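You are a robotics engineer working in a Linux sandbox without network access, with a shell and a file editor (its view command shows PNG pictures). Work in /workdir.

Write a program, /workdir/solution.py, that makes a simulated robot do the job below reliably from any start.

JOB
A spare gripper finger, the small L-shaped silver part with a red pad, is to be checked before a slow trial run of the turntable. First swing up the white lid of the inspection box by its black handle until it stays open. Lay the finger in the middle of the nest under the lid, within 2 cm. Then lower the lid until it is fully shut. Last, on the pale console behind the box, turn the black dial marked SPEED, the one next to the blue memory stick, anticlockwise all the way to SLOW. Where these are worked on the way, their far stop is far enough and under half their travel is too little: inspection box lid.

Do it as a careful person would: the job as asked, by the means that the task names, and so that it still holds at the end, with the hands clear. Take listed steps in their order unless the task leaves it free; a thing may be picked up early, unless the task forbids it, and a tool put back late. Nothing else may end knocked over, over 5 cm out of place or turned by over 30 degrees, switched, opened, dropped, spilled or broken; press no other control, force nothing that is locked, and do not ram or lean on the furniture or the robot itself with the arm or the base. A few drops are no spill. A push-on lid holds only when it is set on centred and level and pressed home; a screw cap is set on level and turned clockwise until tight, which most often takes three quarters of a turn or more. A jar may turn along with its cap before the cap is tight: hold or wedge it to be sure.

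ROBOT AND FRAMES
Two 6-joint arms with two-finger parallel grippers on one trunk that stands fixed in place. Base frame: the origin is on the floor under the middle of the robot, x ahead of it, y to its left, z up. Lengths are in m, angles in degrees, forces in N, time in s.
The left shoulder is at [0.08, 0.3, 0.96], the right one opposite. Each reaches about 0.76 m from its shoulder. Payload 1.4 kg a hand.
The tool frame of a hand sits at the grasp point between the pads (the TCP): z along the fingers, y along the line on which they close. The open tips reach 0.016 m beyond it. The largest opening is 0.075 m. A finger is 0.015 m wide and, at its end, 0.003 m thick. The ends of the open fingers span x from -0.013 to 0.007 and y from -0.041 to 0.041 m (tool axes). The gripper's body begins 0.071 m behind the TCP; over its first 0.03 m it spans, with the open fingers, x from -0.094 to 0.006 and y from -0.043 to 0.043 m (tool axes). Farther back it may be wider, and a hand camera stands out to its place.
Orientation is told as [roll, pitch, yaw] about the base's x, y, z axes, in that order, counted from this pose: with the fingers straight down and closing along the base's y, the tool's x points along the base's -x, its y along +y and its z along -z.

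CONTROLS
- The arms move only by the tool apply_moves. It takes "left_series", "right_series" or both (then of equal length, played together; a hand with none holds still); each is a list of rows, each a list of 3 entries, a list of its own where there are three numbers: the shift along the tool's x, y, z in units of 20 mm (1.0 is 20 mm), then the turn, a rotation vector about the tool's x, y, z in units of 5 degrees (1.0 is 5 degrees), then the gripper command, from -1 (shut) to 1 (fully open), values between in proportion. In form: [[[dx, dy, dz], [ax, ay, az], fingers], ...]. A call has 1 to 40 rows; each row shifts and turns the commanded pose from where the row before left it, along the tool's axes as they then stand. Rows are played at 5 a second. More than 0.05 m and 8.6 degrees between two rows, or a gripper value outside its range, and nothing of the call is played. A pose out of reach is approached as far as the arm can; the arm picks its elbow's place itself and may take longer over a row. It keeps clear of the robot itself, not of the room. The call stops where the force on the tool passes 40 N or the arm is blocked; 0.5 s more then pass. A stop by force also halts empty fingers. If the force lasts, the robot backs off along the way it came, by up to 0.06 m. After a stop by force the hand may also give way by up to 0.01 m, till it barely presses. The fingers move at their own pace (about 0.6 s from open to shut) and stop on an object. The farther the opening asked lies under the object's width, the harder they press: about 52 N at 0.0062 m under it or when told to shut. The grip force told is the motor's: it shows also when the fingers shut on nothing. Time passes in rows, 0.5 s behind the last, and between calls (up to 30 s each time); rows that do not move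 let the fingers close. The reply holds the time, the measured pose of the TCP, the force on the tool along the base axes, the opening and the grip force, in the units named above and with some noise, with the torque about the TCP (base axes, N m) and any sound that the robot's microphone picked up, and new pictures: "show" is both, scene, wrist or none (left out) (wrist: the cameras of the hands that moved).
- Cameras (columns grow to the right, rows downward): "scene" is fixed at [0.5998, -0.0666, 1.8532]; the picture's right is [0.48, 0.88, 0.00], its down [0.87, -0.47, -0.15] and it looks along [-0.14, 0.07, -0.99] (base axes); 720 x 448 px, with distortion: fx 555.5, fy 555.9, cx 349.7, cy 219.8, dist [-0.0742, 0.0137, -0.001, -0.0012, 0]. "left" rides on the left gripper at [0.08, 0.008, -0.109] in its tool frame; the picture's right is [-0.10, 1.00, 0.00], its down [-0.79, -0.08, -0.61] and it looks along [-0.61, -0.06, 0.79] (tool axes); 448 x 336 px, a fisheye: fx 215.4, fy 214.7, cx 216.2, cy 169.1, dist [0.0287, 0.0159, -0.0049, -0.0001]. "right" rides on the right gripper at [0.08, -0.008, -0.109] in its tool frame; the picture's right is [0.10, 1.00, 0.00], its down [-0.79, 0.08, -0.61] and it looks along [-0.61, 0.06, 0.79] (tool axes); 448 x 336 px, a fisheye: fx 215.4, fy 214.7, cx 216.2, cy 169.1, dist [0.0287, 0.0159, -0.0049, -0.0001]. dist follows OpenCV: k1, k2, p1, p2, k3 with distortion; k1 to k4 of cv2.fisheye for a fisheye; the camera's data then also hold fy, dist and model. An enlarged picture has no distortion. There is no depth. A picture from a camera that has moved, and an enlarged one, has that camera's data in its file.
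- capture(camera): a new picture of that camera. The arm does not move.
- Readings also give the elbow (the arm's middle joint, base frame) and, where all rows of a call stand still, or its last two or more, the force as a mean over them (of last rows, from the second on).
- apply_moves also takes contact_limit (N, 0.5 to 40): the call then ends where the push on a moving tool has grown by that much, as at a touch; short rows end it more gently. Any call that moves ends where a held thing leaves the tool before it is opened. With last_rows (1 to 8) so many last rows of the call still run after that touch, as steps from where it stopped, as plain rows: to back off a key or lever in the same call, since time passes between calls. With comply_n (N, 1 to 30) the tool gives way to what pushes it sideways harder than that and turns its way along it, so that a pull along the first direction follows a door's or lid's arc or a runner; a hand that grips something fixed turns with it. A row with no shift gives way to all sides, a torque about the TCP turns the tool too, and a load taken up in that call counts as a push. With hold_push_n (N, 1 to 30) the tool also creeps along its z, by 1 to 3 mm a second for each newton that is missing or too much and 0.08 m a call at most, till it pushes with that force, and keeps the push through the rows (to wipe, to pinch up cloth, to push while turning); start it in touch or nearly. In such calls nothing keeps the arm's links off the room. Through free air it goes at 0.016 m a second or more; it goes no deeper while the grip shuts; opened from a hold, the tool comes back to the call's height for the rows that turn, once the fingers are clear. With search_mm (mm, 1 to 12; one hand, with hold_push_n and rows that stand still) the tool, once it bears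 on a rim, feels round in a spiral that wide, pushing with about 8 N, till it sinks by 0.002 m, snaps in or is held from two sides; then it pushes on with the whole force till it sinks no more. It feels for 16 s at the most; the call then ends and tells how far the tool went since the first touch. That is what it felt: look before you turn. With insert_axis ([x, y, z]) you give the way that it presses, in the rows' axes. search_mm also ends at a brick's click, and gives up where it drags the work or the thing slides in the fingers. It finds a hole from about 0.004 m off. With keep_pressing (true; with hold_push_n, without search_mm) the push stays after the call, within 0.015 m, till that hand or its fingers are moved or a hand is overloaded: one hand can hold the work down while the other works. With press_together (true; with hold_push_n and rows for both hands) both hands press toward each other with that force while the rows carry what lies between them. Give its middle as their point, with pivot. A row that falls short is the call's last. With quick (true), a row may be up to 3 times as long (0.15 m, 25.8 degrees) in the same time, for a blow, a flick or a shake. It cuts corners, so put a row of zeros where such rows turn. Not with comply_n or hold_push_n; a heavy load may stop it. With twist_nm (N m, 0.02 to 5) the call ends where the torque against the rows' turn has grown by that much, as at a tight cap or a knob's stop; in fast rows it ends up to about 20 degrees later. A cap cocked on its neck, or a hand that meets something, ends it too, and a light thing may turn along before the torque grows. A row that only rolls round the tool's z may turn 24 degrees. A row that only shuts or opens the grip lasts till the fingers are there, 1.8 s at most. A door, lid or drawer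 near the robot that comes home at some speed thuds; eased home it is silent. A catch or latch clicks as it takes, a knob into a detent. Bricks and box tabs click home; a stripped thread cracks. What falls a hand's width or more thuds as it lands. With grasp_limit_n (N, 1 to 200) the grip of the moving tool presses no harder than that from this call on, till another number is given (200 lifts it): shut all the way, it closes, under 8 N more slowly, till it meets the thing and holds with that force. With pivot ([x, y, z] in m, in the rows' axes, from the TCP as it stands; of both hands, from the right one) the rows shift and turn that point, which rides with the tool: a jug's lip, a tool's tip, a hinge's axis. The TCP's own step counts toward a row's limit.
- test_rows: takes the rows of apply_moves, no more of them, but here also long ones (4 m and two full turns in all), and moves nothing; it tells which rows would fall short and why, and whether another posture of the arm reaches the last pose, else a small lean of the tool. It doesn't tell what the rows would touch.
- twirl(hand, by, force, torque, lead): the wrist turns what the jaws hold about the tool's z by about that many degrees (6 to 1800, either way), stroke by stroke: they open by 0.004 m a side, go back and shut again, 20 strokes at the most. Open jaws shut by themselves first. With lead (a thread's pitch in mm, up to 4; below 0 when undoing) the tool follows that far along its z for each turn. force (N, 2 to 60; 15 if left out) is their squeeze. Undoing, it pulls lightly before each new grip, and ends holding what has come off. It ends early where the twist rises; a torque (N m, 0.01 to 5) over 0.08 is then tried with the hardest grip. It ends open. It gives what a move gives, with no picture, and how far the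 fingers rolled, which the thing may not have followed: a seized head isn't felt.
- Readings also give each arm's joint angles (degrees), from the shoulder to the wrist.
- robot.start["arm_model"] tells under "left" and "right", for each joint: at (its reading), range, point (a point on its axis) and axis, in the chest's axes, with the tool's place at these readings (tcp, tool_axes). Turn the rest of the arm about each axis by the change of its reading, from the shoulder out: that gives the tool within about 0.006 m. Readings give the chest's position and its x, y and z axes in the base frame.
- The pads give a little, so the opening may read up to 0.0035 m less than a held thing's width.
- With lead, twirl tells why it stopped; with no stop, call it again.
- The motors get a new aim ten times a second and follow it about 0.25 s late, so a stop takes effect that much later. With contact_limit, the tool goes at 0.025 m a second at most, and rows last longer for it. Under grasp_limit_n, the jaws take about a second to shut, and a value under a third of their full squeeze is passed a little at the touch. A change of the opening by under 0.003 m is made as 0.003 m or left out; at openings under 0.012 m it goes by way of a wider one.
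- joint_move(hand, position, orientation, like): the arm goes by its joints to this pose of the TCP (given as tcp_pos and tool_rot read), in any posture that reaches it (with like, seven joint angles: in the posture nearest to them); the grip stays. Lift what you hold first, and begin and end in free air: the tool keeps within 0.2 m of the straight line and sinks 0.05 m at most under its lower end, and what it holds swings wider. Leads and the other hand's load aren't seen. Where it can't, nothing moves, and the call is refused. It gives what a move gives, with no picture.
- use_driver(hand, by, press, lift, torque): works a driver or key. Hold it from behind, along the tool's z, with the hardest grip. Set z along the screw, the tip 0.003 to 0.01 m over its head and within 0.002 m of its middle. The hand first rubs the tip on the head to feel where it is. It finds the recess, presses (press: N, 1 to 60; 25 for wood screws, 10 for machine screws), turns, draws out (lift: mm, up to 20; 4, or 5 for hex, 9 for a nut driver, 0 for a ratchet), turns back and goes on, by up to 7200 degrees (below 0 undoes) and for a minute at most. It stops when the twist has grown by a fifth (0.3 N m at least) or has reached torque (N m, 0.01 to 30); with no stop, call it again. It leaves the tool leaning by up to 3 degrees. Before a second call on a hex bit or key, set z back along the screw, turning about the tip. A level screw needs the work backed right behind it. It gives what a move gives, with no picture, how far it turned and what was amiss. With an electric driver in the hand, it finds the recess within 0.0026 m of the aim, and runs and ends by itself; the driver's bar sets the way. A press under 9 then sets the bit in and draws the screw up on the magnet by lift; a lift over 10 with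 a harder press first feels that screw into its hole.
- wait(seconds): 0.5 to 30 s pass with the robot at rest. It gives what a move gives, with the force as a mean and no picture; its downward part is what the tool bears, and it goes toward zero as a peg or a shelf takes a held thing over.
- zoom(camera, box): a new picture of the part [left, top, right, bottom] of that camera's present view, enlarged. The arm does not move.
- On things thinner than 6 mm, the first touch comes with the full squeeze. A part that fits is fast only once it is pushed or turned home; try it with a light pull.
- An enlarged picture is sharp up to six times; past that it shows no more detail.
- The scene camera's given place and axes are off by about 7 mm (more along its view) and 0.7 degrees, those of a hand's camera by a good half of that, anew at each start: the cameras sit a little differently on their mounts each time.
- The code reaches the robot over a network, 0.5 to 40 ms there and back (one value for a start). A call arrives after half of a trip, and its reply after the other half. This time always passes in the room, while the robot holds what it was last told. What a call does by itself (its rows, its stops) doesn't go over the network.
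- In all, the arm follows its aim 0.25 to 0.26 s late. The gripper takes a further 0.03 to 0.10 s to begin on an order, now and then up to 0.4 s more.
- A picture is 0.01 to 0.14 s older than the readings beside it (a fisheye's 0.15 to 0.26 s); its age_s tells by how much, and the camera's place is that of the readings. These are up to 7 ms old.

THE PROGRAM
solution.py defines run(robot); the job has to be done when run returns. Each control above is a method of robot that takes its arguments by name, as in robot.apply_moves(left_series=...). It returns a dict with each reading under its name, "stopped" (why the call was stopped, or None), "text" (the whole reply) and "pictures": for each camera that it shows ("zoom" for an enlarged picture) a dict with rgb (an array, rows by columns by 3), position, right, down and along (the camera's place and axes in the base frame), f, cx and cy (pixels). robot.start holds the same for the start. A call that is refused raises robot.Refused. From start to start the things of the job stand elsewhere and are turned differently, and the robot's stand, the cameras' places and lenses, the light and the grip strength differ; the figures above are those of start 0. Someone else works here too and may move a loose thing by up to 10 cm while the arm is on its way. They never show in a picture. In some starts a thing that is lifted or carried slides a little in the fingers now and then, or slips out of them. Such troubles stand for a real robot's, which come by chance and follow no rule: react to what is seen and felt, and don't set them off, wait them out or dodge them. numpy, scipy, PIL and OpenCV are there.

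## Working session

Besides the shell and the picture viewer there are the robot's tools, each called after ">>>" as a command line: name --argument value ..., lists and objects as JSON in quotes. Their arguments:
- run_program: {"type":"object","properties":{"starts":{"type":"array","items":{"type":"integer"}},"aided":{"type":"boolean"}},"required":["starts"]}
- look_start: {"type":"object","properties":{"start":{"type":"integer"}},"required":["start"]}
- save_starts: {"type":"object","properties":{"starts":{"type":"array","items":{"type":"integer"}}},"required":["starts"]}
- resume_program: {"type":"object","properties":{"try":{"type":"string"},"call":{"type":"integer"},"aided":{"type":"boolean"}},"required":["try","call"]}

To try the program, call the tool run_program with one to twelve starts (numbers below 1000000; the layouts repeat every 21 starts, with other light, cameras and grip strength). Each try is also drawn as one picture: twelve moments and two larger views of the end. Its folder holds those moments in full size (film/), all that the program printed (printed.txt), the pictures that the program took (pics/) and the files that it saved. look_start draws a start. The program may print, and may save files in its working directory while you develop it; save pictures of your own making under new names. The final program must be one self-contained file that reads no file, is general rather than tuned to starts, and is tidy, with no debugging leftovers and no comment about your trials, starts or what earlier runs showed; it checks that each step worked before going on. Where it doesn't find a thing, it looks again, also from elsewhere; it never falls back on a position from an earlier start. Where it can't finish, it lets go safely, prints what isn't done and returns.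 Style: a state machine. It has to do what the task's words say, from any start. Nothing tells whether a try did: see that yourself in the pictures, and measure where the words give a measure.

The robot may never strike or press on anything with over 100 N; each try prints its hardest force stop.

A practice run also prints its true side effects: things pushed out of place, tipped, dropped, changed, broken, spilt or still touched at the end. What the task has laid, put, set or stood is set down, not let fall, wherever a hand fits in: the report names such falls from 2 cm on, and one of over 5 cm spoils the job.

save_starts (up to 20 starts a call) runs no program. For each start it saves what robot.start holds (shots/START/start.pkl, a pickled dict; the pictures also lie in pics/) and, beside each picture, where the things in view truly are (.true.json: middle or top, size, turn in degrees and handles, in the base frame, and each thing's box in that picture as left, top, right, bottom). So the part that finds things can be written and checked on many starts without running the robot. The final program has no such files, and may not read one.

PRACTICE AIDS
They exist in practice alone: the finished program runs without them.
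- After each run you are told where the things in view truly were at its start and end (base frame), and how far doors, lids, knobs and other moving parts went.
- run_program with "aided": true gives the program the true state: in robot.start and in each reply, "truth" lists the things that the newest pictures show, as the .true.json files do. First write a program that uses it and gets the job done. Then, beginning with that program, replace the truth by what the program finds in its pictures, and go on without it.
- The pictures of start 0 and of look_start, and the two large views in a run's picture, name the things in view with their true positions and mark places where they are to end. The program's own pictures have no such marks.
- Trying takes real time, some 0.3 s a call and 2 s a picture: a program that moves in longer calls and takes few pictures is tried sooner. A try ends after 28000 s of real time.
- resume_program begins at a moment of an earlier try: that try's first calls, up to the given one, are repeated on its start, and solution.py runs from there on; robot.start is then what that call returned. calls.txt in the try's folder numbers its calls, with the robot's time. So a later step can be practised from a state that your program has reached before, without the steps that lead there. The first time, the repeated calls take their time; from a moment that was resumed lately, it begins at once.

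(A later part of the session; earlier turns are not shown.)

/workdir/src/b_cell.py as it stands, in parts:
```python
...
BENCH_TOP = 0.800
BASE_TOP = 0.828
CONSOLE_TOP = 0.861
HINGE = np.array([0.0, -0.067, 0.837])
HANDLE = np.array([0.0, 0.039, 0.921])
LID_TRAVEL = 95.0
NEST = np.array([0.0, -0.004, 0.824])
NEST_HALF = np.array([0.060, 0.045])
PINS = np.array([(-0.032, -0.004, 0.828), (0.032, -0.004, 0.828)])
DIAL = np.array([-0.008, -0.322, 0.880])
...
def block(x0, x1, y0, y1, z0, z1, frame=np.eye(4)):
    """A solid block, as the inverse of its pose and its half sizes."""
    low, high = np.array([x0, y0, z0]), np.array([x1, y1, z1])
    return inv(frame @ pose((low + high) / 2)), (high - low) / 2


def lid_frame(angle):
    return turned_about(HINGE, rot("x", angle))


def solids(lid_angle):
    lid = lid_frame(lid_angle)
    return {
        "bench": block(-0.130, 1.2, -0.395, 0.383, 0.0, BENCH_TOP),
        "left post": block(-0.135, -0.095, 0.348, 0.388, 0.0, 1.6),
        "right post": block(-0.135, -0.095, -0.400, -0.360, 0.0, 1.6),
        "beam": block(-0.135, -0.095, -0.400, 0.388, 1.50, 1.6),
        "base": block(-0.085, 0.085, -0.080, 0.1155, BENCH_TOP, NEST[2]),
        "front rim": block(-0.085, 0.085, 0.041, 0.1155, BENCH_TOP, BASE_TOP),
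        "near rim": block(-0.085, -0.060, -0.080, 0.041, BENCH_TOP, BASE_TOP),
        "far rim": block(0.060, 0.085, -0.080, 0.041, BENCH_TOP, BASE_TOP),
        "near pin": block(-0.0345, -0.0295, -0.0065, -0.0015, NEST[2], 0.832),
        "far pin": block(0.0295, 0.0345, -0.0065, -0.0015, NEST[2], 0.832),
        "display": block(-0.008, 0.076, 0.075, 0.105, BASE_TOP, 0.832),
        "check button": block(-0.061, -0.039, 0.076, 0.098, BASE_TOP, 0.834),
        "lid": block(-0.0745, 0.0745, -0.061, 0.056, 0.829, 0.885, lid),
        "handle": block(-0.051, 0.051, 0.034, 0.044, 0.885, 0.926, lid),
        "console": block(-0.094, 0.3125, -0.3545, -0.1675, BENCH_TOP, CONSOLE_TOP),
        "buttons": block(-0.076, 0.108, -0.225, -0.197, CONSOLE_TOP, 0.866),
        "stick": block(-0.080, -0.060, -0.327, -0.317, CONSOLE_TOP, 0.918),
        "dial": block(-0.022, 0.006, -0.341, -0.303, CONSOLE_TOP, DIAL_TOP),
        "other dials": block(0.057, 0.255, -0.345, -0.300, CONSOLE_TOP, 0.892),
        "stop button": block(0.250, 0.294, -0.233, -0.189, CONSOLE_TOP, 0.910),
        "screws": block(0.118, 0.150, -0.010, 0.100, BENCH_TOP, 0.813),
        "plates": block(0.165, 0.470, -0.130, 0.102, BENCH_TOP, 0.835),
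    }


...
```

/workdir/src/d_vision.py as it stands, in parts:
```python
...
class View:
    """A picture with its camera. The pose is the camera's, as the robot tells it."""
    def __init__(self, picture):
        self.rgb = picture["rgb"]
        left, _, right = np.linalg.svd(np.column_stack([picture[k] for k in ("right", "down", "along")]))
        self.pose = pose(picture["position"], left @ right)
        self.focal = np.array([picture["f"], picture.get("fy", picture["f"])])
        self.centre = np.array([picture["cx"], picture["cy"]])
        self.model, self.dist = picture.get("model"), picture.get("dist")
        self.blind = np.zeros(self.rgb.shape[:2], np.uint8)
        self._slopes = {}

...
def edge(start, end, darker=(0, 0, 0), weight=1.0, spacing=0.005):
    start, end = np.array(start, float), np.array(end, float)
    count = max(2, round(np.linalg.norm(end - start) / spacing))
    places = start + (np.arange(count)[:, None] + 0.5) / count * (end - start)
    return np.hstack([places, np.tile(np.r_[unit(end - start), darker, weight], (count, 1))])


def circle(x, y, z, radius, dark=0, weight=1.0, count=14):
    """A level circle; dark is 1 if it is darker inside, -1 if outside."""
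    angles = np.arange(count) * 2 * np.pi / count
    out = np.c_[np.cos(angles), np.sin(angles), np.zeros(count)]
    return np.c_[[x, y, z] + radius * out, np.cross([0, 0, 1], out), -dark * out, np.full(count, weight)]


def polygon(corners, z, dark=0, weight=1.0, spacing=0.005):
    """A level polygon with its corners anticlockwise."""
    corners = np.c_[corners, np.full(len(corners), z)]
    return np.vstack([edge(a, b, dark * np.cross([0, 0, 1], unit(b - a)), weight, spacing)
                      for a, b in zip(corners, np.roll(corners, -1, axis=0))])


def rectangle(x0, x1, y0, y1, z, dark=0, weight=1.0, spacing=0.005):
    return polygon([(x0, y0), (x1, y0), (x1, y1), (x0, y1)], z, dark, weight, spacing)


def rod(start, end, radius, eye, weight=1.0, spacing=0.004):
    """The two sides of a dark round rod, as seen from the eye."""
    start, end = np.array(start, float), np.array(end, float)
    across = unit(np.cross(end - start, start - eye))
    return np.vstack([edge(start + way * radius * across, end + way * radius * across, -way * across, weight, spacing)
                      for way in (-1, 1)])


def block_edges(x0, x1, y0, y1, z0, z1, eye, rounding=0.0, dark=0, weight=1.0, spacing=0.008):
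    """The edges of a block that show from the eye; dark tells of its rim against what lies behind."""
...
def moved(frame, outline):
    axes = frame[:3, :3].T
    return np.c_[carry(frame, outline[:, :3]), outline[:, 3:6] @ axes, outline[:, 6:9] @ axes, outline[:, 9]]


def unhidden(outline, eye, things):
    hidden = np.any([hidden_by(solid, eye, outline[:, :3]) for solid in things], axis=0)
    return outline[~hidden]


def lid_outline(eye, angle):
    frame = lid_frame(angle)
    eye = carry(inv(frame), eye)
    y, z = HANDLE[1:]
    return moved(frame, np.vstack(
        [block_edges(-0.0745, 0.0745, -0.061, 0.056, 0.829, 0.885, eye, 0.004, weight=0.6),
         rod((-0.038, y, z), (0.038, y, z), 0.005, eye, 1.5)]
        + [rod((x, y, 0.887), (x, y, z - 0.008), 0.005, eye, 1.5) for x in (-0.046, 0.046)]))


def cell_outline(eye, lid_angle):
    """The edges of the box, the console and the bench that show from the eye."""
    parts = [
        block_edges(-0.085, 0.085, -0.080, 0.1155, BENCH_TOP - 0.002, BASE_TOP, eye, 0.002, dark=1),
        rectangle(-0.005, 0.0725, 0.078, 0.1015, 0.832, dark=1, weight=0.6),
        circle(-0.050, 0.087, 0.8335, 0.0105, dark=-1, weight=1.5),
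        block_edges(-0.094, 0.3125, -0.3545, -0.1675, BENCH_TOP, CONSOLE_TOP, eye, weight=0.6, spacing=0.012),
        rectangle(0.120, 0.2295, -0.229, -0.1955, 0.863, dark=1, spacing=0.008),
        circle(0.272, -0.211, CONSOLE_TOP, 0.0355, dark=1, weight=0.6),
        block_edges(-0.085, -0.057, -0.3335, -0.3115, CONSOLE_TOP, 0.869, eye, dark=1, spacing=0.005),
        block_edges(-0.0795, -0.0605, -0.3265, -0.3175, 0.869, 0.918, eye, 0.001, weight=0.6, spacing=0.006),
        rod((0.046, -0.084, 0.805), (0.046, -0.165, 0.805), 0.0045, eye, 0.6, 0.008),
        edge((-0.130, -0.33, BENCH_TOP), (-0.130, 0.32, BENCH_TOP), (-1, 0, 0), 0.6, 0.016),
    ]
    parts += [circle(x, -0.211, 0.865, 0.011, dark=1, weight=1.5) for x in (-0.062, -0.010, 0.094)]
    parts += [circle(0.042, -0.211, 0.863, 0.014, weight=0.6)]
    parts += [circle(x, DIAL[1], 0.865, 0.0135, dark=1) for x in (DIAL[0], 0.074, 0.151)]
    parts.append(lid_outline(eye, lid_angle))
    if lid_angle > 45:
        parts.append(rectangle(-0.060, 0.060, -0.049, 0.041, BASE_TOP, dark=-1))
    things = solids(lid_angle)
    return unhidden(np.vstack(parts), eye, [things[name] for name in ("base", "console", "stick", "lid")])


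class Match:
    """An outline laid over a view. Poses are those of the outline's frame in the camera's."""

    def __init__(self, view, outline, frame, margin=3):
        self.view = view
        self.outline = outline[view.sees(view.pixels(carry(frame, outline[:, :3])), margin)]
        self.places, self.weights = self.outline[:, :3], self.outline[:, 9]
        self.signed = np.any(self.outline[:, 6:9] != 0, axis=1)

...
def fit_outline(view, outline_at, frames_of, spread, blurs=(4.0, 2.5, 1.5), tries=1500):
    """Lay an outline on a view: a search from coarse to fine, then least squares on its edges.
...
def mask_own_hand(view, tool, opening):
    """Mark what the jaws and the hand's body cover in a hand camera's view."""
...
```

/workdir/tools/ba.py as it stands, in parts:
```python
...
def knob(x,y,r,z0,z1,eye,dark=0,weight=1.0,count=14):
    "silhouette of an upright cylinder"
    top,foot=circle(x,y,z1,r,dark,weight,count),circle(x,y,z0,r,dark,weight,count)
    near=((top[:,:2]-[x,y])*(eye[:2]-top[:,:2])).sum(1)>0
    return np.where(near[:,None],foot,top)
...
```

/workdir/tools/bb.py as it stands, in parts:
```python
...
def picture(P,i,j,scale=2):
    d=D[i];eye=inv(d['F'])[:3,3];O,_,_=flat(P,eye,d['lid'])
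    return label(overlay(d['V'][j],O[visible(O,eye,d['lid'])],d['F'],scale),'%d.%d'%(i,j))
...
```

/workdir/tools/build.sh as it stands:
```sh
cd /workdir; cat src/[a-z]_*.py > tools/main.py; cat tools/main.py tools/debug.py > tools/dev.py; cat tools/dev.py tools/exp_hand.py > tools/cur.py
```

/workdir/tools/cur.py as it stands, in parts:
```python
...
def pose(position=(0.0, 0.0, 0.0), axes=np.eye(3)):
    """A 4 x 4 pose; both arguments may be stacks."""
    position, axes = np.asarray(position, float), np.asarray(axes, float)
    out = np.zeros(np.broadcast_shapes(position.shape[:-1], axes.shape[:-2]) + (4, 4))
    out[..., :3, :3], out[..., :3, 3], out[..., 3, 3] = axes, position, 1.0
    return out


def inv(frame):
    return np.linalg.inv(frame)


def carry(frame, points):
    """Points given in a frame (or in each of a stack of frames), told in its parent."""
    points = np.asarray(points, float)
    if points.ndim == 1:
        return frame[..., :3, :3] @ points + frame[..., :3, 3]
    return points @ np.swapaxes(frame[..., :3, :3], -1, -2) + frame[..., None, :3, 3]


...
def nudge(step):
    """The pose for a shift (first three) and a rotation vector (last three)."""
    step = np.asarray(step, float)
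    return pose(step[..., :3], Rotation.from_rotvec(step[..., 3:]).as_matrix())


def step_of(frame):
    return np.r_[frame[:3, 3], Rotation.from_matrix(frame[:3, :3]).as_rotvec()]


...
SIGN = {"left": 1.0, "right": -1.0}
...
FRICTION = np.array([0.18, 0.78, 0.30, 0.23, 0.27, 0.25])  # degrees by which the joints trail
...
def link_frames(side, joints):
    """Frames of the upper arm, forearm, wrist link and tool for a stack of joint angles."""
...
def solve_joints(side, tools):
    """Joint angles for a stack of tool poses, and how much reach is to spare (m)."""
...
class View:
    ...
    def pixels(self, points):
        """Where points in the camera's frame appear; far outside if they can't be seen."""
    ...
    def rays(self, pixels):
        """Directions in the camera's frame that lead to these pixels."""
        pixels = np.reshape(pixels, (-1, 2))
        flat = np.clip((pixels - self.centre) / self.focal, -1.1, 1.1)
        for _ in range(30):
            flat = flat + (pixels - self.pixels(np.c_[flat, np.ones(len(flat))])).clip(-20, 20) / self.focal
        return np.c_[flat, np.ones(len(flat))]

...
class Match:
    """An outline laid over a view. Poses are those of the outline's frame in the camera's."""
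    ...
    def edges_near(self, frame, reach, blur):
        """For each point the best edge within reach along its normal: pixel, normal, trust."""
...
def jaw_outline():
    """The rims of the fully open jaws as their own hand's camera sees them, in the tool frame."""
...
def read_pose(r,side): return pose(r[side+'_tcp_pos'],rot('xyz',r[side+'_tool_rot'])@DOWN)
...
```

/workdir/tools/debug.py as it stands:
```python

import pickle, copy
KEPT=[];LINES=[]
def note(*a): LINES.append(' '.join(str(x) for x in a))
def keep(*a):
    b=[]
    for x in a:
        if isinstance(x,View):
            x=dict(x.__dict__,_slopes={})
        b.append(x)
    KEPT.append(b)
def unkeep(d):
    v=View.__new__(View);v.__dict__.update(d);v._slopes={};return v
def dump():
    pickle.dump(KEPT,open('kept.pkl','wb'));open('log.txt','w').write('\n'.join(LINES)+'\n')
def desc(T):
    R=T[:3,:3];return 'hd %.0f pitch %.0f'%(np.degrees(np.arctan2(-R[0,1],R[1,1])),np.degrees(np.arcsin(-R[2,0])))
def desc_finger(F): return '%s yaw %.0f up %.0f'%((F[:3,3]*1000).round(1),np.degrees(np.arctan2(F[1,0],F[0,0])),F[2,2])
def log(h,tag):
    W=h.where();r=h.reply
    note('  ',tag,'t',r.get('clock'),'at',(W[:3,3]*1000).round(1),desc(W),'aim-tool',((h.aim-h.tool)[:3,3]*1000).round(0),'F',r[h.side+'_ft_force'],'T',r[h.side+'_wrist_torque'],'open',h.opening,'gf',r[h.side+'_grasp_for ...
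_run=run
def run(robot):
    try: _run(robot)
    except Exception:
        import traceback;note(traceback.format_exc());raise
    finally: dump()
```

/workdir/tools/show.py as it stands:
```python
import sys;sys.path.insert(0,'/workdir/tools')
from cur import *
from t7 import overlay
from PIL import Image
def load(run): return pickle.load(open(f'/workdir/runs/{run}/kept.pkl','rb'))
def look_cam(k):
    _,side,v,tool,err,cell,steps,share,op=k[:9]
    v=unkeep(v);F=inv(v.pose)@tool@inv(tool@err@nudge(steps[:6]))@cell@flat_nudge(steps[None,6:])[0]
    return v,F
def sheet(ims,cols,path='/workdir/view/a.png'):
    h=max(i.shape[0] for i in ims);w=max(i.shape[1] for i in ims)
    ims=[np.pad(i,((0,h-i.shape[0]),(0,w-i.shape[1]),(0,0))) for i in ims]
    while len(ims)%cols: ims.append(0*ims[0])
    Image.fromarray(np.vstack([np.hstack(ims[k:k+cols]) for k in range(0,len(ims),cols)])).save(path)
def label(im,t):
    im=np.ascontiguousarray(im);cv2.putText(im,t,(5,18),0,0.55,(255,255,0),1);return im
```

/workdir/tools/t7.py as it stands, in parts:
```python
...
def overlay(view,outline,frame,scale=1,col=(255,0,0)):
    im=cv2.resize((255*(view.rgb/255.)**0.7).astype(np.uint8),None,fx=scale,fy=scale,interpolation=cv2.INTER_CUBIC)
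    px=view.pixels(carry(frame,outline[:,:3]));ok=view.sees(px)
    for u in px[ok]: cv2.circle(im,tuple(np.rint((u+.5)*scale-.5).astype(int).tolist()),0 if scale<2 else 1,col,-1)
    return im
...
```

```bash
cd /workdir && python - <<'E'
import re
p='src/d_vision.py';s=open(p).read()
s=s.replace('self.centre = np.array([picture["cx"], picture["cy"]])','self.centre = np.array([picture["cx"], picture["cy"]]) - 0.5')
a=s.index('def lid_outline');b=s.index('class Match')
s=s[:a]+'''def lid_outline(eye, angle):
    frame = lid_frame(angle)
    eye = carry(inv(frame), eye)
    y, z = HANDLE[1:]
    return moved(frame, np.vstack(
        [block_edges(*LID, eye, 0.0015, weight=0.6), rod((-0.035, y, z), (0.035, y, z), 0.0048, eye, 1.5)]
        + [rod((x, y, 0.890), (x, y, 0.911), 0.0048, eye, 1.5) for x in (-0.045, 0.045)]))


def cell_outline(eye, lid_angle):
    """The edges of the box, the console and the bench that show from the eye."""
    parts = [
        block_edges(-0.0848, 0.0848, -0.081, 0.1155, BENCH_TOP - 0.0015, BASE_TOP, eye, 0.0015, dark=1),
        rectangle(-0.005, 0.073, 0.0778, 0.1017, 0.830, dark=1, weight=0.6),
        knob(-0.050, 0.087, BASE_TOP, 0.8335, 0.0106, eye, dark=-1, weight=1.5),
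        block_edges(*CONSOLE, eye, weight=0.6, spacing=0.012),
        rectangle(0.120, 0.2305, -0.229, -0.195, 0.861, dark=1, weight=0.6, spacing=0.012),
        block_edges(-0.084, -0.0565, -0.333, -0.311, CONSOLE_TOP, 0.8745, eye, dark=1, weight=0.6, spacing=0.005),
        block_edges(-0.079, -0.061, -0.3264, -0.3176, 0.8745, 0.9188, eye, 0.001, weight=0.6, spacing=0.006),
        rod((0.0503, -0.084, 0.812), (0.0503, -0.165, 0.812), 0.0048, eye, 0.6, 0.008),
        edge((-0.1297, -0.33, BENCH_TOP), (-0.1297, 0.32, BENCH_TOP), (-1, 0, 0), 0.6, 0.016),
        lid_outline(eye, lid_angle),
    ]
    parts += [circle(x, y, 0.830, 0.0038, -1, 0.6, 8) for x in (-0.0795, 0.0795) for y in (-0.0482, 0.0678)]
    parts += [knob(x, -0.211, 0.863, 0.865, 0.011, eye, dark=1, weight=1.5) for x in (-0.062, -0.010, 0.094)]
    parts += [knob(x, DIAL[1], 0.861, 0.8675, 0.0134, eye, dark=1, weight=0.6) for x in (DIAL[0], 0.074, 0.151)]
    if lid_angle > 45:
        (x0, y0), (x1, y1) = NEST[:2] - NEST_HALF, NEST[:2] + NEST_HALF
        parts.append(rectangle(x0, x1, y0, y1, BASE_TOP, dark=-1))
    things = solids(lid_angle)
    return unhidden(np.vstack(parts), eye, [things[name] for name in ("base", "console", "stick", "lid")])


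'''+s[b:]
s=s.replace('''def polygon(corners''','''def knob(x, y, foot, top, radius, eye, dark=0, weight=1.0):
    """The rim of a short upright cylinder, as seen from the eye."""
    rim = circle(x, y, top, radius, dark, weight)
    rim[((rim[:, :2] - [x, y]) * (eye[:2] - rim[:, :2])).sum(axis=1) > 0, 2] = foot
    return rim


def polygon(corners''')
open(p,'w').write(s)
p='src/b_cell.py';s=open(p).read()
s=s.replace('BASE_TOP = 0.828\nCONSOLE_TOP = 0.861\n','BASE_TOP = 0.8283\nCONSOLE_TOP = 0.8604\nLID = (-0.073, 0.073, -0.061, 0.056, 0.829, 0.889)\nCONSOLE = (-0.0935, 0.3155, -0.3547, -0.1672, BENCH_TOP, CONSOLE_TOP)\n')
s=s.replace('NEST = np.array([0.0, -0.004, 0.824])','NEST = np.array([0.0, -0.003, 0.824])').replace('PINS = np.array([(-0.032, -0.004, 0.828), (0.032, -0.004, 0.828)])','PINS = np.array([(-0.032, -0.003, 0.828), (0.032, -0.003, 0.828)])')
s=s.replace('block(-0.0745, 0.0745, -0.061, 0.056, 0.829, 0.885, lid)','block(*LID, lid)').replace('block(-0.051, 0.051, 0.034, 0.044, 0.885, 0.926, lid)','block(-0.050, 0.050, 0.034, 0.044, 0.889, 0.926, lid)')
s=s.replace('block(-0.094, 0.3125, -0.3545, -0.1675, BENCH_TOP, CONSOLE_TOP)','block(*CONSOLE)')
s=s.replace('0.041, 0.1155','0.042, 0.1155').replace('-0.080, 0.041','-0.080, 0.042').replace('-0.0065, -0.0015','-0.0055, -0.0005')
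s=s.replace('''        "stick": block(-0.080, -0.060, -0.327, -0.317, CONSOLE_TOP, 0.918),''','''        "socket": block(-0.084, -0.0565, -0.333, -0.311, CONSOLE_TOP, 0.8745),
        "stick": block(-0.079, -0.061, -0.3265, -0.3175, CONSOLE_TOP, 0.919),''')
open(p,'w').write(s)
E
sed -i 's/v.__dict__.update(d);v._slopes={};return v/v.__dict__.update(d);v._slopes={};v.centre=v.centre-0.5*("half" not in d);return v/; s/x=dict(x.__dict__,_slopes={})/x=dict(x.__dict__,_slopes={},half=1)/' tools/debug.py; sh tools/build.sh
cat > tools/k1.py <<'E'
# accurate camera poses for many postures, to study the arm's error
from show import *
np.set_printoptions(suppress=True,linewidth=200)
out=[]
cell=pose([.59,.066,0])
for s in (4,8):
    for o in pickle.load(open(f'/workdir/runs/009_start{s}/out.pkl','rb')):
        v=View(o['w']);T=read_pose(o['r'],o['side']);mask_own_hand(v,T,0.075)
        fo=lambda X: inv(v.pose)@T@inv(nudge(X))@inv(T)@cell
        x,share,cov=fit_outline(v,lambda eye:cell_outline(eye,0),fo,[.008]*3+[.05]*3)
        out.append(dict(run=s,side=o['side'],tool=T,cam_read=v.pose,cam=cell@inv(fo(x[None])[0]),share=share,cov=cov,cmd=o['cmd'],q=o['r'][o['side']+'_joint angles']))
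        print(s,o['side'],(x[:3]*1000).round(1),np.degrees(x[3:]).round(1),'%.2f'%share,solve_joints(o['side'],T)[0][0].round(0))
pickle.dump(out,open('k1.pkl','wb'))
E
cd tools && export OMP_NUM_THREADS=1 OPENBLAS_NUM_THREADS=1 && time timeout 500 python k1.py
```

```text
4 left [-0.1 -6.1 -1.2] [-0.1  0.3 -2.9] 0.48 [ 27.  34.  61.  61.  88. -62.]
4 left [-1.3 -6.8 -1.2] [-0.   0.2 -2.5] 0.44 [ 19.  21.  87.  45.  77. -66.]
4 left [-2.1 -2.5 -1.3] [ 0.6 -0.3 -2.7] 0.48 [ 31.  31.  67.  49. 113.  33.]
4 left [-1.4 -4.1 -2.2] [ 0.8 -0.4 -2.3] 0.52 [ 29.  31.  69.  44. 106.  46.]
4 left [-1.7 -4.  -1.2] [ 0.8 -0.3 -2.6] 0.44 [17. 24. 83. 43. 98. 20.]
4 left [-2.4 -2.9 -1.5] [ 1.2 -0.2 -2.7] 0.56 [ 9. 36. 64. 53. 94. 50.]
4 left [-1.9 -3.9 -1.3] [ 0.6 -0.3 -2.5] 0.47 [ 5. 27. 72. 53. 80. -5.]
4 left [-1.5 -2.4 -1.4] [ 0.4 -0.3 -2.8] 0.43 [12. 42. 56. 61. 87. -5.]
4 left [-2.  -3.8 -2.4] [ 0.6 -0.3 -2.4] 0.52 [ 7. 51. 36. 60. 76.  9.]
4 left [-1.1 -2.2 -1.6] [ 0.6 -0.2 -2.9] 0.47 [11. 25. 77. 52. 95. -3.]
4 left [-1.6 -3.5  0.1] [ 1.1 -1.2 -1.6] 0.68 [ 9. 34. 69. 35. 99. 67.]
4 left [-4.3 -2.2 -1.3] [ 1.1 -0.4 -2.7] 0.52 [23. 34. 62. 55. 98. 69.]
4 left [-3.1 -3.2 -1.1] [ 1.4 -0.2 -2.6] 0.48 [18. 36. 59. 68. 98. 81.]
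4 left [-0.9 -2.2 -1.1] [ 0.2 -0.4 -2.8] 0.44 [18. 41. 49. 68. 91. -8.]
4 right [ 2.4 -2.8 -2.1] [ 1.   0.5 -3.1] 0.40 [ 40.  28.  82.  34. 110. -31.]
4 right [ 3.2  0.1 -1.2] [ 1.   0.1 -3.3] 0.42 [20. 23. 89. 32. 95.  1.]
4 right [ 3.6 -2.3 -0.3] [ 0.4 -1.2 -3.1] 0.49 [ 23.  15.  89.  45. 103.  66.]
4 right [ 3.3 -2.4 -1. ] [ 1.2  0.1 -3.1] 0.45 [ 28.  30.  75.  37. 102.  -9.]
4 right [ 1.7 -1.8 -1.2] [-0.3 -0.8 -3. ] 0.52 [ 31.  41.  60.  62. 131. 106.]
4 right [ 2.2 -2.9 -2.3] [ 0.9  0.1 -2.9] 0.50 [28. 43. 49. 75. 94. -6.]
4 right [ 2.1 -2.1 -1.2] [ 0.3 -1.  -3. ] 0.47 [ 29.  34.  72.  49. 126.  71.]
4 right [ 2.6  0.9 -1.6] [ 0.9 -0.2 -3.3] 0.46 [ 27.  28.  71.  46. 106.  -4.]
4 right [ 2.4 -1.  -1.4] [-0.4 -0.9 -3.1] 0.49 [ 36.  42.  58.  62. 131. 113.]
4 right [ 3.4 -0.1 -3. ] [ 0.7 -0.6 -3.1] 0.39 [ 26.  42.  58.  52. 121.  21.]
8 left [-1.2 -3.5 -3.2] [-1.  -1.3 -2.3] 0.38 [ 27.  33.  61.  61.  88. -62.]
8 left [-2.4 -3.3 -2.9] [-0.9 -1.3 -1.8] 0.37 [ 19.  21.  87.  45.  77. -66.]
8 left [ 0.8 -5.5 -4.3] [ 1.7 -0.7 -2.8] 0.37 [ 31.  31.  66.  49. 113.  33.]
8 left [ 3.  -8.4 -4.9] [ 1.9 -0.6 -2.1] 0.38 [ 29.  31.  69.  44. 106.  46.]
8 left [ 0.3 -6.5 -3.5] [ 1.7 -1.1 -2.1] 0.33 [17. 24. 83. 43. 98. 21.]
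8 left [ 1.8 -5.5 -4.7] [ 2.4 -0.5 -2. ] 0.44 [ 9. 37. 64. 54. 94. 50.]
8 left [-1.2 -4.5 -3.8] [ 1.1 -1.6 -1.7] 0.37 [ 5. 27. 72. 52. 79. -5.]
8 left [-0.1 -4.9 -3.2] [ 0.6 -1.9 -2.2] 0.35 [12. 43. 56. 62. 87. -6.]
8 left [-0.2 -5.3 -5.3] [ 1.1 -1.5 -1.6] 0.37 [ 7. 49. 39. 58. 76.  9.]
8 left [-1.3 -3.2 -1.8] [ 1.5 -1.3 -2.3] 0.37 [11. 25. 77. 52. 95. -3.]
8 left [ 1.  -6.7 -1.1] [ 1.8 -0.5 -1.4] 0.53 [ 9. 34. 70. 35. 99. 67.]
8 left [ 2.7 -6.1 -5.5] [ 2.1 -0.1 -2.1] 0.39 [24. 34. 62. 55. 98. 70.]
8 left [ 3.9 -4.8 -4.2] [ 2.3  0.5 -2.2] 0.38 [18. 36. 60. 67. 98. 81.]
8 left [-0.3 -3.9 -2.8] [ 0.5 -1.6 -2.3] 0.33 [18. 42. 49. 67. 90. -8.]
8 right [-0.1 -2.8 -3.7] [ 1.5  0.8 -5.7] 0.38 [ 40.  28.  83.  33. 111. -31.]
8 right [ 1.3  1.4 -2.5] [ 1.5  0.4 -5.7] 0.43 [20. 23. 89. 32. 95.  1.]
8 right [ 3.8 -2.7 -1.7] [ 1.  -1.2 -5.5] 0.46 [ 23.  15.  90.  45. 103.  66.]
8 right [ 0.3 -1.  -2.9] [ 1.8  0.6 -5.5] 0.42 [ 28.  30.  75.  37. 102.  -9.]
8 right [ 2.3 -1.9 -4.9] [-0.4 -1.2 -5.5] 0.48 [ 31.  41.  60.  62. 131. 105.]
8 right [-0.1 -1.6 -3.8] [ 1.8  0.6 -5.3] 0.43 [28. 43. 50. 75. 94. -6.]
8 right [ 1.8 -1.7 -4.3] [ 0.7 -1.2 -5.4] 0.47 [ 30.  35.  71.  49. 126.  72.]
8 right [ 0.6  1.7 -2.9] [ 1.5  0.3 -5.7] 0.43 [ 27.  28.  71.  46. 106.  -4.]
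8 right [ 3.1 -1.8 -4.6] [-0.5 -1.3 -5.6] 0.50 [ 36.  41.  60.  61. 131. 113.]
8 right [ 1.4  0.4 -5.6] [ 1.3 -0.7 -5.5] 0.37 [ 26.  43.  58.  52. 121.  21.]
real	3m23.736s
user	3m20.909s
sys	0m2.695s
```

```bash
cd /workdir && cat > tools/k2.py <<'E'
from show import *
np.set_printoptions(suppress=True,linewidth=200)
R=pickle.load(open('k1.pkl','rb'))
for run in(4,8):
  for side in SIGN:
    S=[r for r in R if r['run']==run and r['side']==side]
    Q=np.array([solve_joints(side,r['tool'])[0][0] for r in S]);T=np.array([r['tool'] for r in S])
    Tt=np.array([r['cam']@inv(r['cam_read'])@r['tool'] for r in S])
    def res(x,mode):
        M=link_frames(side,Q+x[:6]*(mode>0))[3]@nudge(x[6:12]*(mode!=2 or 1))
        if mode==2: M=nudge(x[12:18])@M
        e=np.array([step_of(inv(m)@t) for m,t in zip(M,Tt)])
        return np.r_[(e/[.001,.001,.001,.005,.005,.005]).ravel(),x[:6]/2,x[6:9]/.003,x[9:12]/(.05 if mode==0 else .006),x[12:15]/.003,x[15:]/.005]
    for mode in(0,1,2):
        o=least_squares(res,np.zeros(18),args=(mode,),loss='soft_l1',x_scale=[1]*6+[.001]*12);e=o.fun[:6*len(S)].reshape(-1,6)*[1,1,1,.286,.286,.286]
        print(run,side,mode,'rms',np.sqrt((e**2).mean(0)).round(2),'dq',o.x[:6].round(2),'m',(o.x[6:9]*1e3).round(1),np.degrees(o.x[9:12]).round(2),(o.x[12:15]*1e3).round(1),np.degrees(o.x[15:]).round(2))
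        if mode==1 and run==4: print(e.round(1))
E
cd tools && timeout 200 python k2.py
```

```text
4 left 0 rms [1.   1.37 0.56 0.43 0.3  0.32] dq [0. 0. 0. 0. 0. 0.] m [-1.7 -3.3 -1.3] [ 0.66 -0.28 -2.63] [0. 0. 0.] [0. 0. 0.]
4 left 1 rms [0.86 0.94 0.66 0.19 0.24 0.34] dq [-0.04 -0.82  1.23 -0.83  0.26  2.56] m [-1.7 -2.4 -0. ] [ 0.74  0.12 -0.03] [0. 0. 0.] [0. 0. 0.]
[[ 0.6 -1.6  0.4 -0.3  0.1 -0.3]
 [-0.8 -1.3  0.2 -0.3  0.  -0. ]
 [ 0.2  0.1 -0.  -0.2  0.1  0. ]
 [ 1.2 -1.3 -0.6 -0.  -0.   0.4]
 [-0.7 -1.3  0.   0.1  0.1  0. ]
 [-0.   0.1 -0.1  0.3  0.2 -0. ]
 [-1.2 -0.3 -0.1  0.2 -0.   0.1]
 [-0.2  0.9  0.   0.  -0.  -0.2]
 [ 0.8 -0.  -0.6  0.   0.1  0.1]
 [-0.7  1.1 -0.7  0.1  0.1 -0.3]
 [ 1.5  0.1  2.1  0.1 -0.8  1.1]
 [-1.4  1.1  0.1  0.  -0.1  0. ]
 [-0.1  0.2 -0.   0.3  0.   0.1]
 [ 0.6  1.1  0.3 -0.2 -0.1 -0.2]]
4 left 2 rms [0.85 0.84 0.64 0.16 0.25 0.34] dq [-0.04 -0.34  0.35 -0.4   0.2   2.58] m [-2.  -2.7  0.2] [ 0.7   0.18 -0.03] [ 0.3  1.  -1.6] [ 0.01 -0.12 -0.  ]
4 right 0 rms [0.59 1.3  0.74 0.53 0.54 0.13] dq [0. 0. 0. 0. 0. 0.] m [ 2.6 -1.6 -1.5] [ 0.71 -0.41 -3.07] [0. 0. 0.] [0. 0. 0.]
4 right 1 rms [0.5  1.29 0.69 0.11 0.13 0.14] dq [ 0.38 -0.1   0.18 -0.06  1.07 -2.72] m [ 2.7  0.6 -0.5] [ 0.12 -0.06 -0.05] [0. 0. 0.] [0. 0. 0.]
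[[-0.2 -1.2 -0.   0.1  0.2 -0.1]
 [ 0.   1.7 -0.3 -0.   0.1 -0.2]
 [ 0.9  0.   0.2 -0.  -0.3  0. ]
 [ 0.5 -1.   0.4  0.2  0.  -0. ]
 [-0.4 -0.4  0.7  0.   0.1  0.1]
 [-0.6 -1.3 -1.4 -0.2 -0.   0.3]
 [-0.2 -0.3  0.5  0.1  0.   0.1]
 [-0.3  2.5 -0.2 -0.  -0.1 -0.2]
 [ 0.1  0.3  0.6  0.1 -0.  -0. ]
 [ 0.8  1.7 -1.2 -0.2 -0.1 -0. ]]
4 right 2 rms [0.43 1.25 0.62 0.1  0.12 0.12] dq [ 0.05 -0.52  0.68 -0.26  0.88 -2.93] m [ 2.7  0.5 -0.3] [ 0.04 -0.05 -0.05] [ 0.2  0.6 -0.7] [-0.13 -0.01  0.02]
8 left 0 rms [1.8  1.38 1.24 1.06 0.68 0.34] dq [0. 0. 0. 0. 0. 0.] m [ 0.3 -5.  -3.7] [ 1.48 -1.1  -2.08] [0. 0. 0.] [0. 0. 0.]
8 left 1 rms [1.15 1.13 1.34 0.28 0.19 0.3 ] dq [ 0.03 -1.28  1.74 -1.97 -0.67  2.02] m [ 2.2 -1.1 -1.3] [ 0.32 -0.06 -0.03] [0. 0. 0.] [0. 0. 0.]
8 left 2 rms [0.69 0.76 1.31 0.25 0.2  0.3 ] dq [-0.02 -0.   -0.3  -1.14 -0.76  1.94] m [ 2.  -1.6 -0.3] [ 0.29  0.03 -0.03] [-1.3  0.6 -1.4] [-0.01 -0.21  0.06]
8 right 0 rms [1.32 1.54 1.13 0.82 0.89 0.15] dq [0. 0. 0. 0. 0. 0.] m [ 1.2 -1.3 -3.7] [ 1.27 -0.24 -5.54] [0. 0. 0.] [0. 0. 0.]
8 right 1 rms [0.67 1.2  0.64 0.13 0.12 0.18] dq [ 0.87  0.2  -0.42  0.45  1.79 -4.71] m [ 1.5  1.1 -1.4] [ 0.29  0.14 -0.07] [0. 0. 0.] [0. 0. 0.]
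8 right 2 rms [0.36 1.03 0.42 0.14 0.12 0.15] dq [ 0.56 -0.69  0.87 -0.05  1.59 -4.83] m [ 1.6  0.8 -1.1] [ 0.22  0.12 -0.06] [ 1.1  0.1 -0.1] [-0.19  0.03  0.06]
```

```bash
cd /workdir && cat > tools/k3.py <<'E'
from show import *
np.set_printoptions(suppress=True,linewidth=200)
R=pickle.load(open('k1.pkl','rb'))
for run in(4,8):
  for side in SIGN:
    S=[r for r in R if r['run']==run and r['side']==side and r['share']<0.53 or (r['run']==run and r['side']==side and abs(r['q'][5]-67)>3 and abs(r['q'][4]-99)>1)]
    Q=np.array([solve_joints(side,r['tool'])[0][0] for r in S]);T=np.array([r['tool'] for r in S])
    C=np.array([solve_joints(side,r['cmd'])[0][0] for r in S]);lead=np.clip((C-Q)/FRICTION,-1,1)
    Tt=np.array([r['cam']@inv(r['cam_read'])@r['tool'] for r in S])
    def res(x,mode):
        M=link_frames(side,Q+x[:6]+mode*x[12:18]*lead)[3]@nudge(x[6:12])
        e=np.array([step_of(inv(m)@t) for m,t in zip(M,Tt)])
        return np.r_[(e/[.001,.001,.001,.004,.004,.004]).ravel(),x[:6]/2,x[6:9]/.003,x[9:12]/.006,x[12:]/.3]
    for mode in(0,1):
        o=least_squares(res,np.zeros(18),args=(mode,),loss='soft_l1',x_scale=[1]*6+[.001]*6+[1]*6);e=o.fun[:6*len(S)].reshape(-1,6)*[1,1,1,.229,.229,.229]
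        print(run,side,mode,len(S),'rms',np.sqrt((e**2).mean(0)).round(2),'dq',o.x[:6].round(2),'m',(o.x[6:9]*1e3).round(1),np.degrees(o.x[9:12]).round(2),'play',o.x[12:].round(2))
    # the mount from the jaws
    ms=[]
    for o_ in pickle.load(open(f'/workdir/runs/009_start{run}/out.pkl','rb')):
        if o_['side']!=side: continue
        v=View(o_['w']);T1=read_pose(o_['r'],side);it=inv(T1)@v.pose
        st,sh,_=fit_outline(v,lambda eye:jaw_outline(),lambda s:inv(it@nudge(s)),[0.0025]*3+[0.005]*3,(2.5,1.5),200)
        ms.append(np.r_[step_of(it@nudge(st)@inv(it))*[1e3,1e3,1e3,57.3,57.3,57.3],sh])
    print('   jaws',np.median(ms,0).round(2),'sd',np.std(ms,0).round(2))
E
cd tools && timeout 300 python k3.py
```

```text
4 left 0 14 rms [0.88 0.94 0.67 0.18 0.24 0.34] dq [-0.04 -0.86  1.28 -0.89  0.27  2.56] m [-1.7 -2.5 -0. ] [ 0.74  0.15 -0.03] play [0. 0. 0. 0. 0. 0.]
4 left 1 14 rms [0.85 0.84 0.64 0.16 0.22 0.3 ] dq [-0.04 -0.77  1.35 -1.07  0.28  2.58] m [-1.9 -2.5 -1.1] [ 0.75  0.16 -0.03] play [-0.09  0.03  0.    0.02  0.   -0.13]
   jaws [-0.85 -1.77 -1.1   0.05 -0.02  0.04  0.4 ] sd [0.47 0.71 0.4  0.02 0.02 0.01 0.04]
4 right 0 10 rms [0.5  1.29 0.69 0.11 0.13 0.14] dq [ 0.37 -0.1   0.19 -0.08  1.06 -2.73] m [ 2.7  0.6 -0.6] [ 0.12 -0.06 -0.05] play [0. 0. 0. 0. 0. 0.]
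4 right 1 10 rms [0.53 0.3  0.5  0.09 0.1  0.1 ] dq [ 0.49 -0.02  0.03 -0.01  1.08 -2.71] m [ 3.   0.1 -0.5] [ 0.17 -0.03 -0.05] play [-0.17 -0.02 -0.03 -0.06  0.01 -0.03]
   jaws [ 3.53 -0.3   0.44  0.03  0.07 -0.05  0.37] sd [1.24 1.55 0.29 0.05 0.03 0.03 0.1 ]
8 left 0 14 rms [1.18 1.14 1.35 0.27 0.2  0.3 ] dq [ 0.03 -1.32  1.82 -2.06 -0.66  2.02] m [ 2.2 -1.1 -1.3] [ 0.31 -0.03 -0.03] play [0. 0. 0. 0. 0. 0.]
8 left 1 14 rms [1.03 1.09 1.37 0.26 0.2  0.25] dq [ 0.04 -1.32  1.89 -2.14 -0.64  2.08] m [ 1.8 -1.3 -1.6] [ 0.33 -0.03 -0.03] play [-0.1  -0.02 -0.05 -0.02 -0.02 -0.14]
   jaws [ 2.47 -3.27  0.57  0.04  0.06  0.1   0.47] sd [1.05 0.59 0.34 0.01 0.03 0.02 0.06]
8 right 0 10 rms [0.67 1.21 0.64 0.13 0.12 0.18] dq [ 0.86  0.22 -0.43  0.46  1.79 -4.72] m [ 1.4  1.1 -1.4] [ 0.3   0.14 -0.07] play [0. 0. 0. 0. 0. 0.]
8 right 1 10 rms [0.78 0.46 0.6  0.11 0.1  0.12] dq [ 0.97  0.28 -0.64  0.61  1.8  -4.69] m [ 2.1  0.6 -1. ] [ 0.35  0.19 -0.06] play [-0.15 -0.06 -0.   -0.05  0.03 -0.03]
   jaws [ 1.76  0.59 -0.78  0.01  0.03 -0.05  0.36] sd [0.8  1.42 0.64 0.04 0.03 0.03 0.1 ]
```

```bash
cd /workdir && cat > tools/j1.py <<'E'
from show import *
np.set_printoptions(suppress=True,linewidth=200)
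M={(4,'left'):[-1.8,-2.5,-.5,.6,.15,0],(4,'right'):[2.9,.2,-.5,.15,-.04,-.05],(8,'left'):[2,-1.2,-1.4,.3,-.03,-.03],(8,'right'):[1.9,.7,-1.1,.33,.17,-.06]}
def mean_view(run,side):
    O=[o for o in pickle.load(open(f'/workdir/runs/009_start{run}/out.pkl','rb')) if o['side']==side]
    v=View(O[0]['w']);T=read_pose(O[0]['r'],side);v.rgb=np.mean([o['w']['rgb'] for o in O],0).astype(np.uint8)
    m=np.array(M[run,side])*[1e-3,1e-3,1e-3,1/57.3,1/57.3,1/57.3]
    return v,inv(nudge(m)@inv(T)@v.pose),inv(inv(T)@v.pose)
if __name__=='__main__':
    ims=[]
    for key in M:
        v,F,_=mean_view(*key);v.rgb=(255*(v.rgb/255.)**.7).astype(np.uint8)
        ims.append(overlay(v,jaw_outline(),F,3)[3*125:3*315,3*65:3*385])
    sheet(ims,2)
E
cd tools && timeout 300 python j1.py
```

```text
(no output)
```

View /workdir/view/a.png

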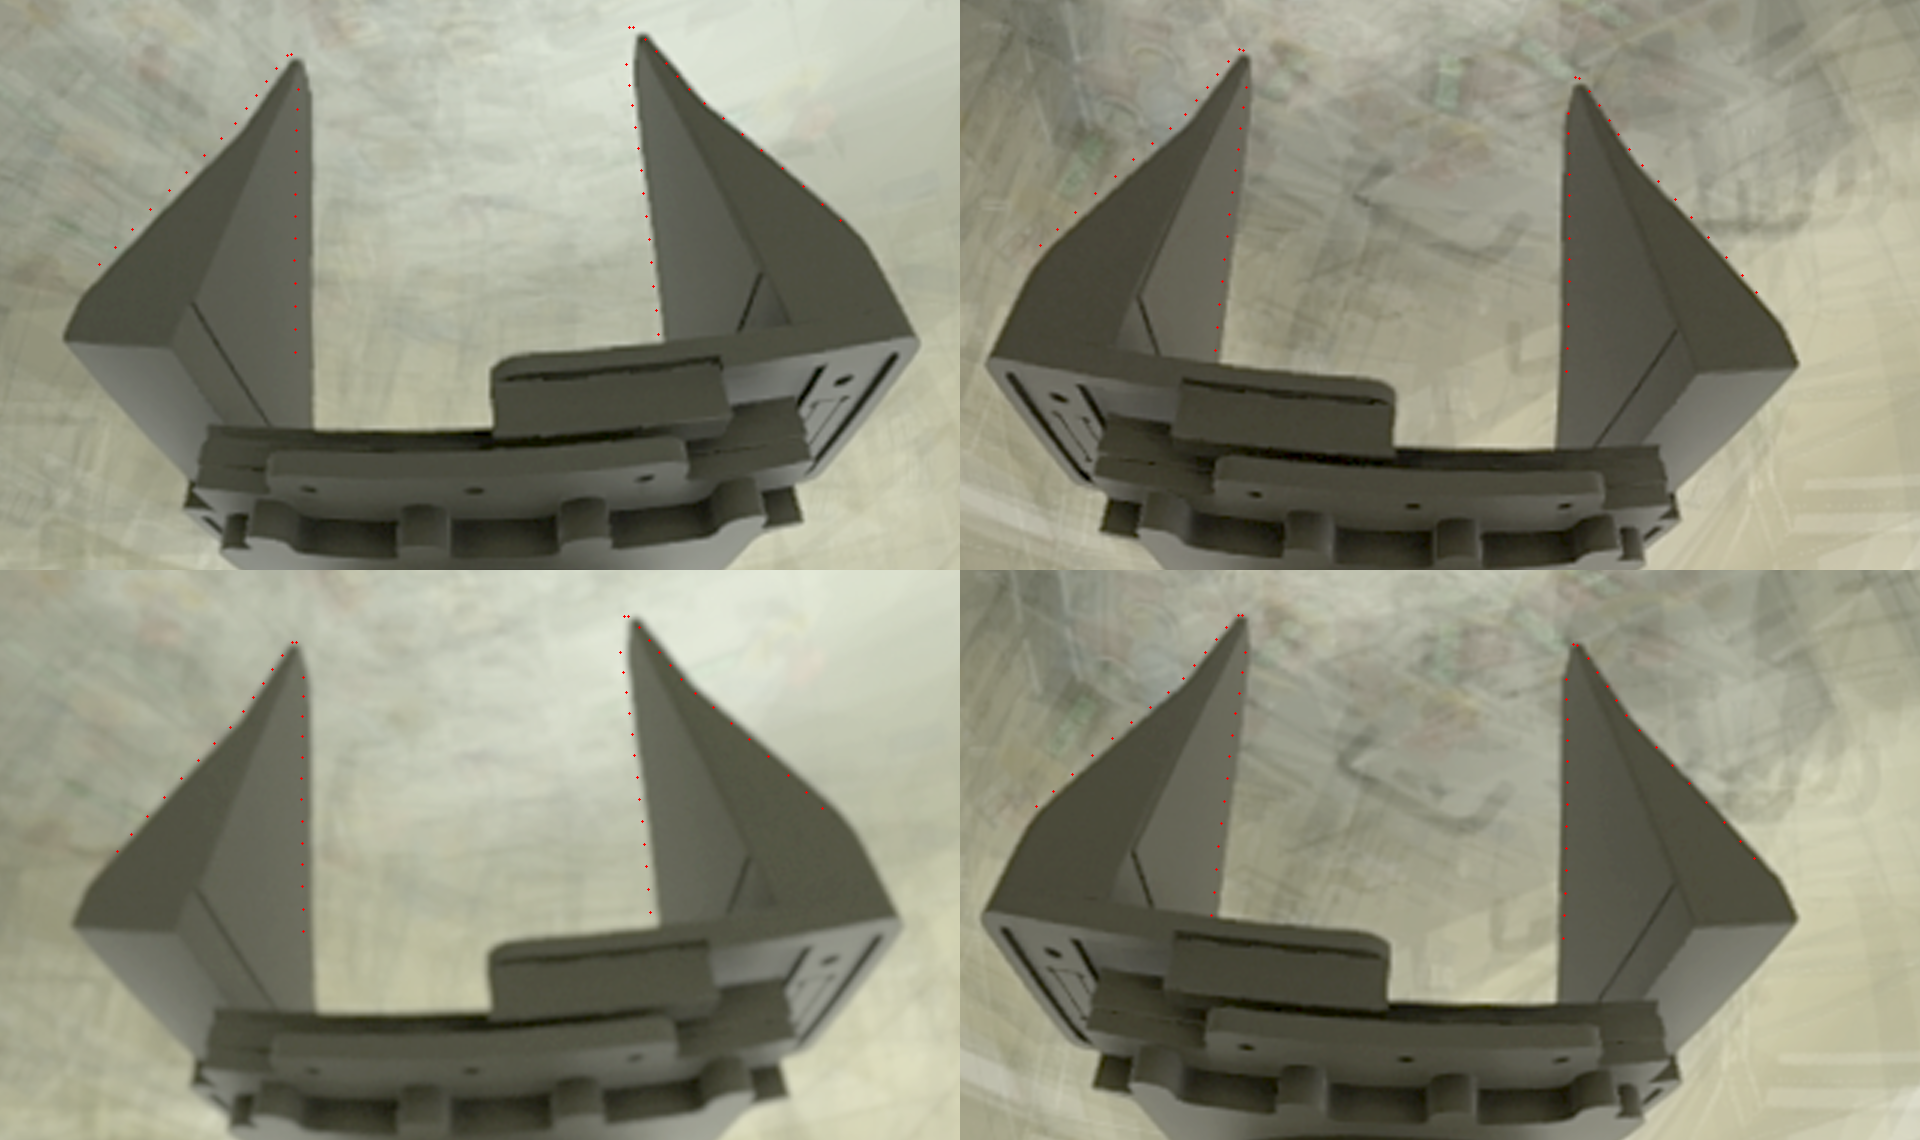

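```bash
cd /workdir && cat > tools/j2.py <<'E'
from show import *
from j1 import mean_view,M
np.set_printoptions(suppress=True,linewidth=200,precision=2)
S=[]
for s in range(40):
    st=pickle.load(open(f'/workdir/shots/{s}/start.pkl','rb'))
    for side in SIGN:
        v=View(st['pictures'][side]);it=inv(read_pose(st,side))@v.pose;S.append([v,it,np.zeros(6),(s,side)])
for key in M:
    v,_,F=mean_view(*key);S.append([v,inv(F),np.zeros(6),key])
# rim y,z ; inner x
v,F,_=mean_view(8,'right')
def back(px,axis,val):
    C=inv(F);r=v.rays(np.array(px)/3+[65,125]-.33)@C[:3,:3].T;return C[:3,3]+r*((val-C[axis,3])/r[:,axis])[:,None]
print(back([(278,48),(228,112),(67,247),(23,345)],0,.006)*1e3,back([(623,78),(672,152),(818,297),(838,348)],0,.006)*1e3)
print(back([(290,78),(257,340)],1,-.0375)*1e3,back([(604,108),(598,425)],1,.0375)*1e3)
print(back([(23,345),(105,462)],2,-.06)*1e3,back([(838,348),(722,468)],2,-.06)*1e3)
E
cd tools && timeout 300 python j2.py
```

```text
[[  6.   -39.68  15.86]
 [  6.   -44.04 -10.  ]
 [  6.   -61.17 -49.32]
 [  6.   -60.08 -68.57]] [[  6.    41.04  15.92]
 [  6.    45.99 -11.17]
 [  6.    64.62 -48.97]
 [  6.    64.1  -59.84]]
[[ -2.92 -37.5   17.14]
 [-38.13 -37.5  -33.16]] [[ -1.17  37.5   13.13]
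 [-42.96  37.5  -46.55]]
[[ -9.68 -71.2  -60.  ]
 [-58.05 -71.39 -60.  ]] [[  6.23  63.88 -60.  ]
 [-39.01  62.37 -60.  ]]
```

```bash
cd /workdir && cat >> tools/j2.py <<'E'
def shape(p):
    parts=[]
    for w in(-1,1):
        rim=[(.006,w*p[0],.0155),(.006,w*p[1],p[2]),(.006,w*p[3],-.047)]
        parts+=[edge(a,b,(0,-w,0),spacing=sp) for a,b,sp in zip(rim,rim[1:],(.0031,.0047))]
        parts+=[edge((p[4],w*.0375,.010),(p[5],w*.0375,-.030),(0,w,0),spacing=.0045),edge((.006,w*.0378,p[6]),(.006,w*.0398,p[6]),(0,0,-1),3.0)]
    return np.vstack(parts)
p=np.array([.0405,.045,-.0105,.062,-.005,-.033,.0165]);sp=np.array([.0023]*3+[.004]*3)
for rep in range(3):
    O=shape(p);sh=[]
    for s in S:
        s[2],share,_=fit_outline(s[0],lambda eye:O,lambda st:inv(s[1]@nudge(st)),sp,(2.5,1.5),150);sh.append(share)
    print('share',np.percentile(sh,[0,10,50,90]))
    for it in range(4):
        O=shape(p);dO=np.stack([(shape(p+1e-7*e)-O)[:,:3]/1e-7 for e in np.eye(len(p))],1);A=np.eye(len(p))/.004**2;b=np.zeros(len(p));K=[]
        for v,it_,st,_ in S:
            F=inv(it_@nudge(st));m=Match(v,O,F,0);tg,nr,tr=m.edges_near(F,2.5,.8)
            X=carry(F,m.places);px=v.pixels(X);miss=((px-tg)*nr).sum(1)
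            G=np.stack([((v.pixels(X+1e-5*e)-px)*nr).sum(1)/1e-5 for e in np.eye(3)],1)
            Jp=np.einsum('ij,ikj->ik',G@F[:3,:3],dO);Jm=-np.c_[G,np.cross(X,G)];w=tr/(1+(miss/.9)**2)**2*m.weights/.5**2
            Nm=np.linalg.inv(Jm.T@(w[:,None]*Jm)+np.diag(1/sp**2));gm=Jm.T@(w*miss)+st/sp**2;C=Jp.T@(w[:,None]*Jm)
            A+=Jp.T@(w[:,None]*Jp)-C@Nm@C.T;b+=Jp.T@(w*miss)-C@Nm@gm;K.append((Nm,gm,C))
        dp=-np.linalg.solve(A,b);p=p+dp
        for s,(Nm,gm,C) in zip(S,K): s[2]=s[2]-Nm@(gm+C.T@dp)
    print(p*1e3)
ms=np.array([step_of(s[1]@nudge(s[2])@inv(s[1])) for s in S])*[1e3,1e3,1e3,57.3,57.3,57.3]
print('mean L',ms[:80:2].mean(0),'R',ms[1:80:2].mean(0),'sd',ms[:80].std(0))
for s,m in zip(S[80:],ms[80:]): print(s[3],m,M[s[3]])
for s,m in zip(S[:80],ms[:80]):
    if s[3][0] in(4,8): print(s[3],m)
ims=[overlay(s[0],shape(p),inv(s[1]@nudge(s[2])),3)[3*125:3*315,3*65:3*385] for s in(S[80],S[81],S[2],S[5])]
sheet(ims,2)
E
cd tools && export OMP_NUM_THREADS=1 OPENBLAS_NUM_THREADS=1 && time timeout 500 python j2.py | tail -16
```

```text
 [-39.01  62.37 -60.  ]]
share [0.22 0.25 0.33 0.46]
[ 38.78  44.23 -14.2   58.11  -9.38 -36.43  12.03]
share [0.21 0.32 0.44 0.62]
[ 38.53  43.99 -14.18  57.85 -10.75 -37.74  11.86]
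share [0.27 0.34 0.44 0.61]
[ 38.56  43.97 -13.96  57.93 -11.17 -38.02  12.11]
mean L [-2.34  0.3   0.96 -0.04 -0.08 -0.01] R [-1.52  0.18 -1.02  0.01  0.01 -0.07] sd [2.89 2.52 2.77 0.15 0.14 0.14]
(4, 'left') [-3.37 -4.64  0.09  0.49  0.08 -0.27] [-1.8, -2.5, -0.5, 0.6, 0.15, 0]
(4, 'right') [ 1.59 -0.34 -0.77  0.1  -0.1  -0.23] [2.9, 0.2, -0.5, 0.15, -0.04, -0.05]
(8, 'left') [-2.11 -2.65  2.11  0.04  0.16 -0.1 ] [2, -1.2, -1.4, 0.3, -0.03, -0.03]
(8, 'right') [-0.47  0.28 -1.98  0.11 -0.07  0.01] [1.9, 0.7, -1.1, 0.33, 0.17, -0.06]
(4, 'left') [-3.29 -3.01  0.75  0.4  -0.01 -0.41]
(4, 'right') [ 0.67  0.83  1.03  0.01  0.09 -0.15]
(8, 'left') [-1.32 -4.21  2.25  0.14  0.12 -0.04]
(8, 'right') [-1.88  2.32  0.22  0.05  0.03 -0.09]
real	0m43.546s
user	0m34.744s
sys	0m8.797s
```

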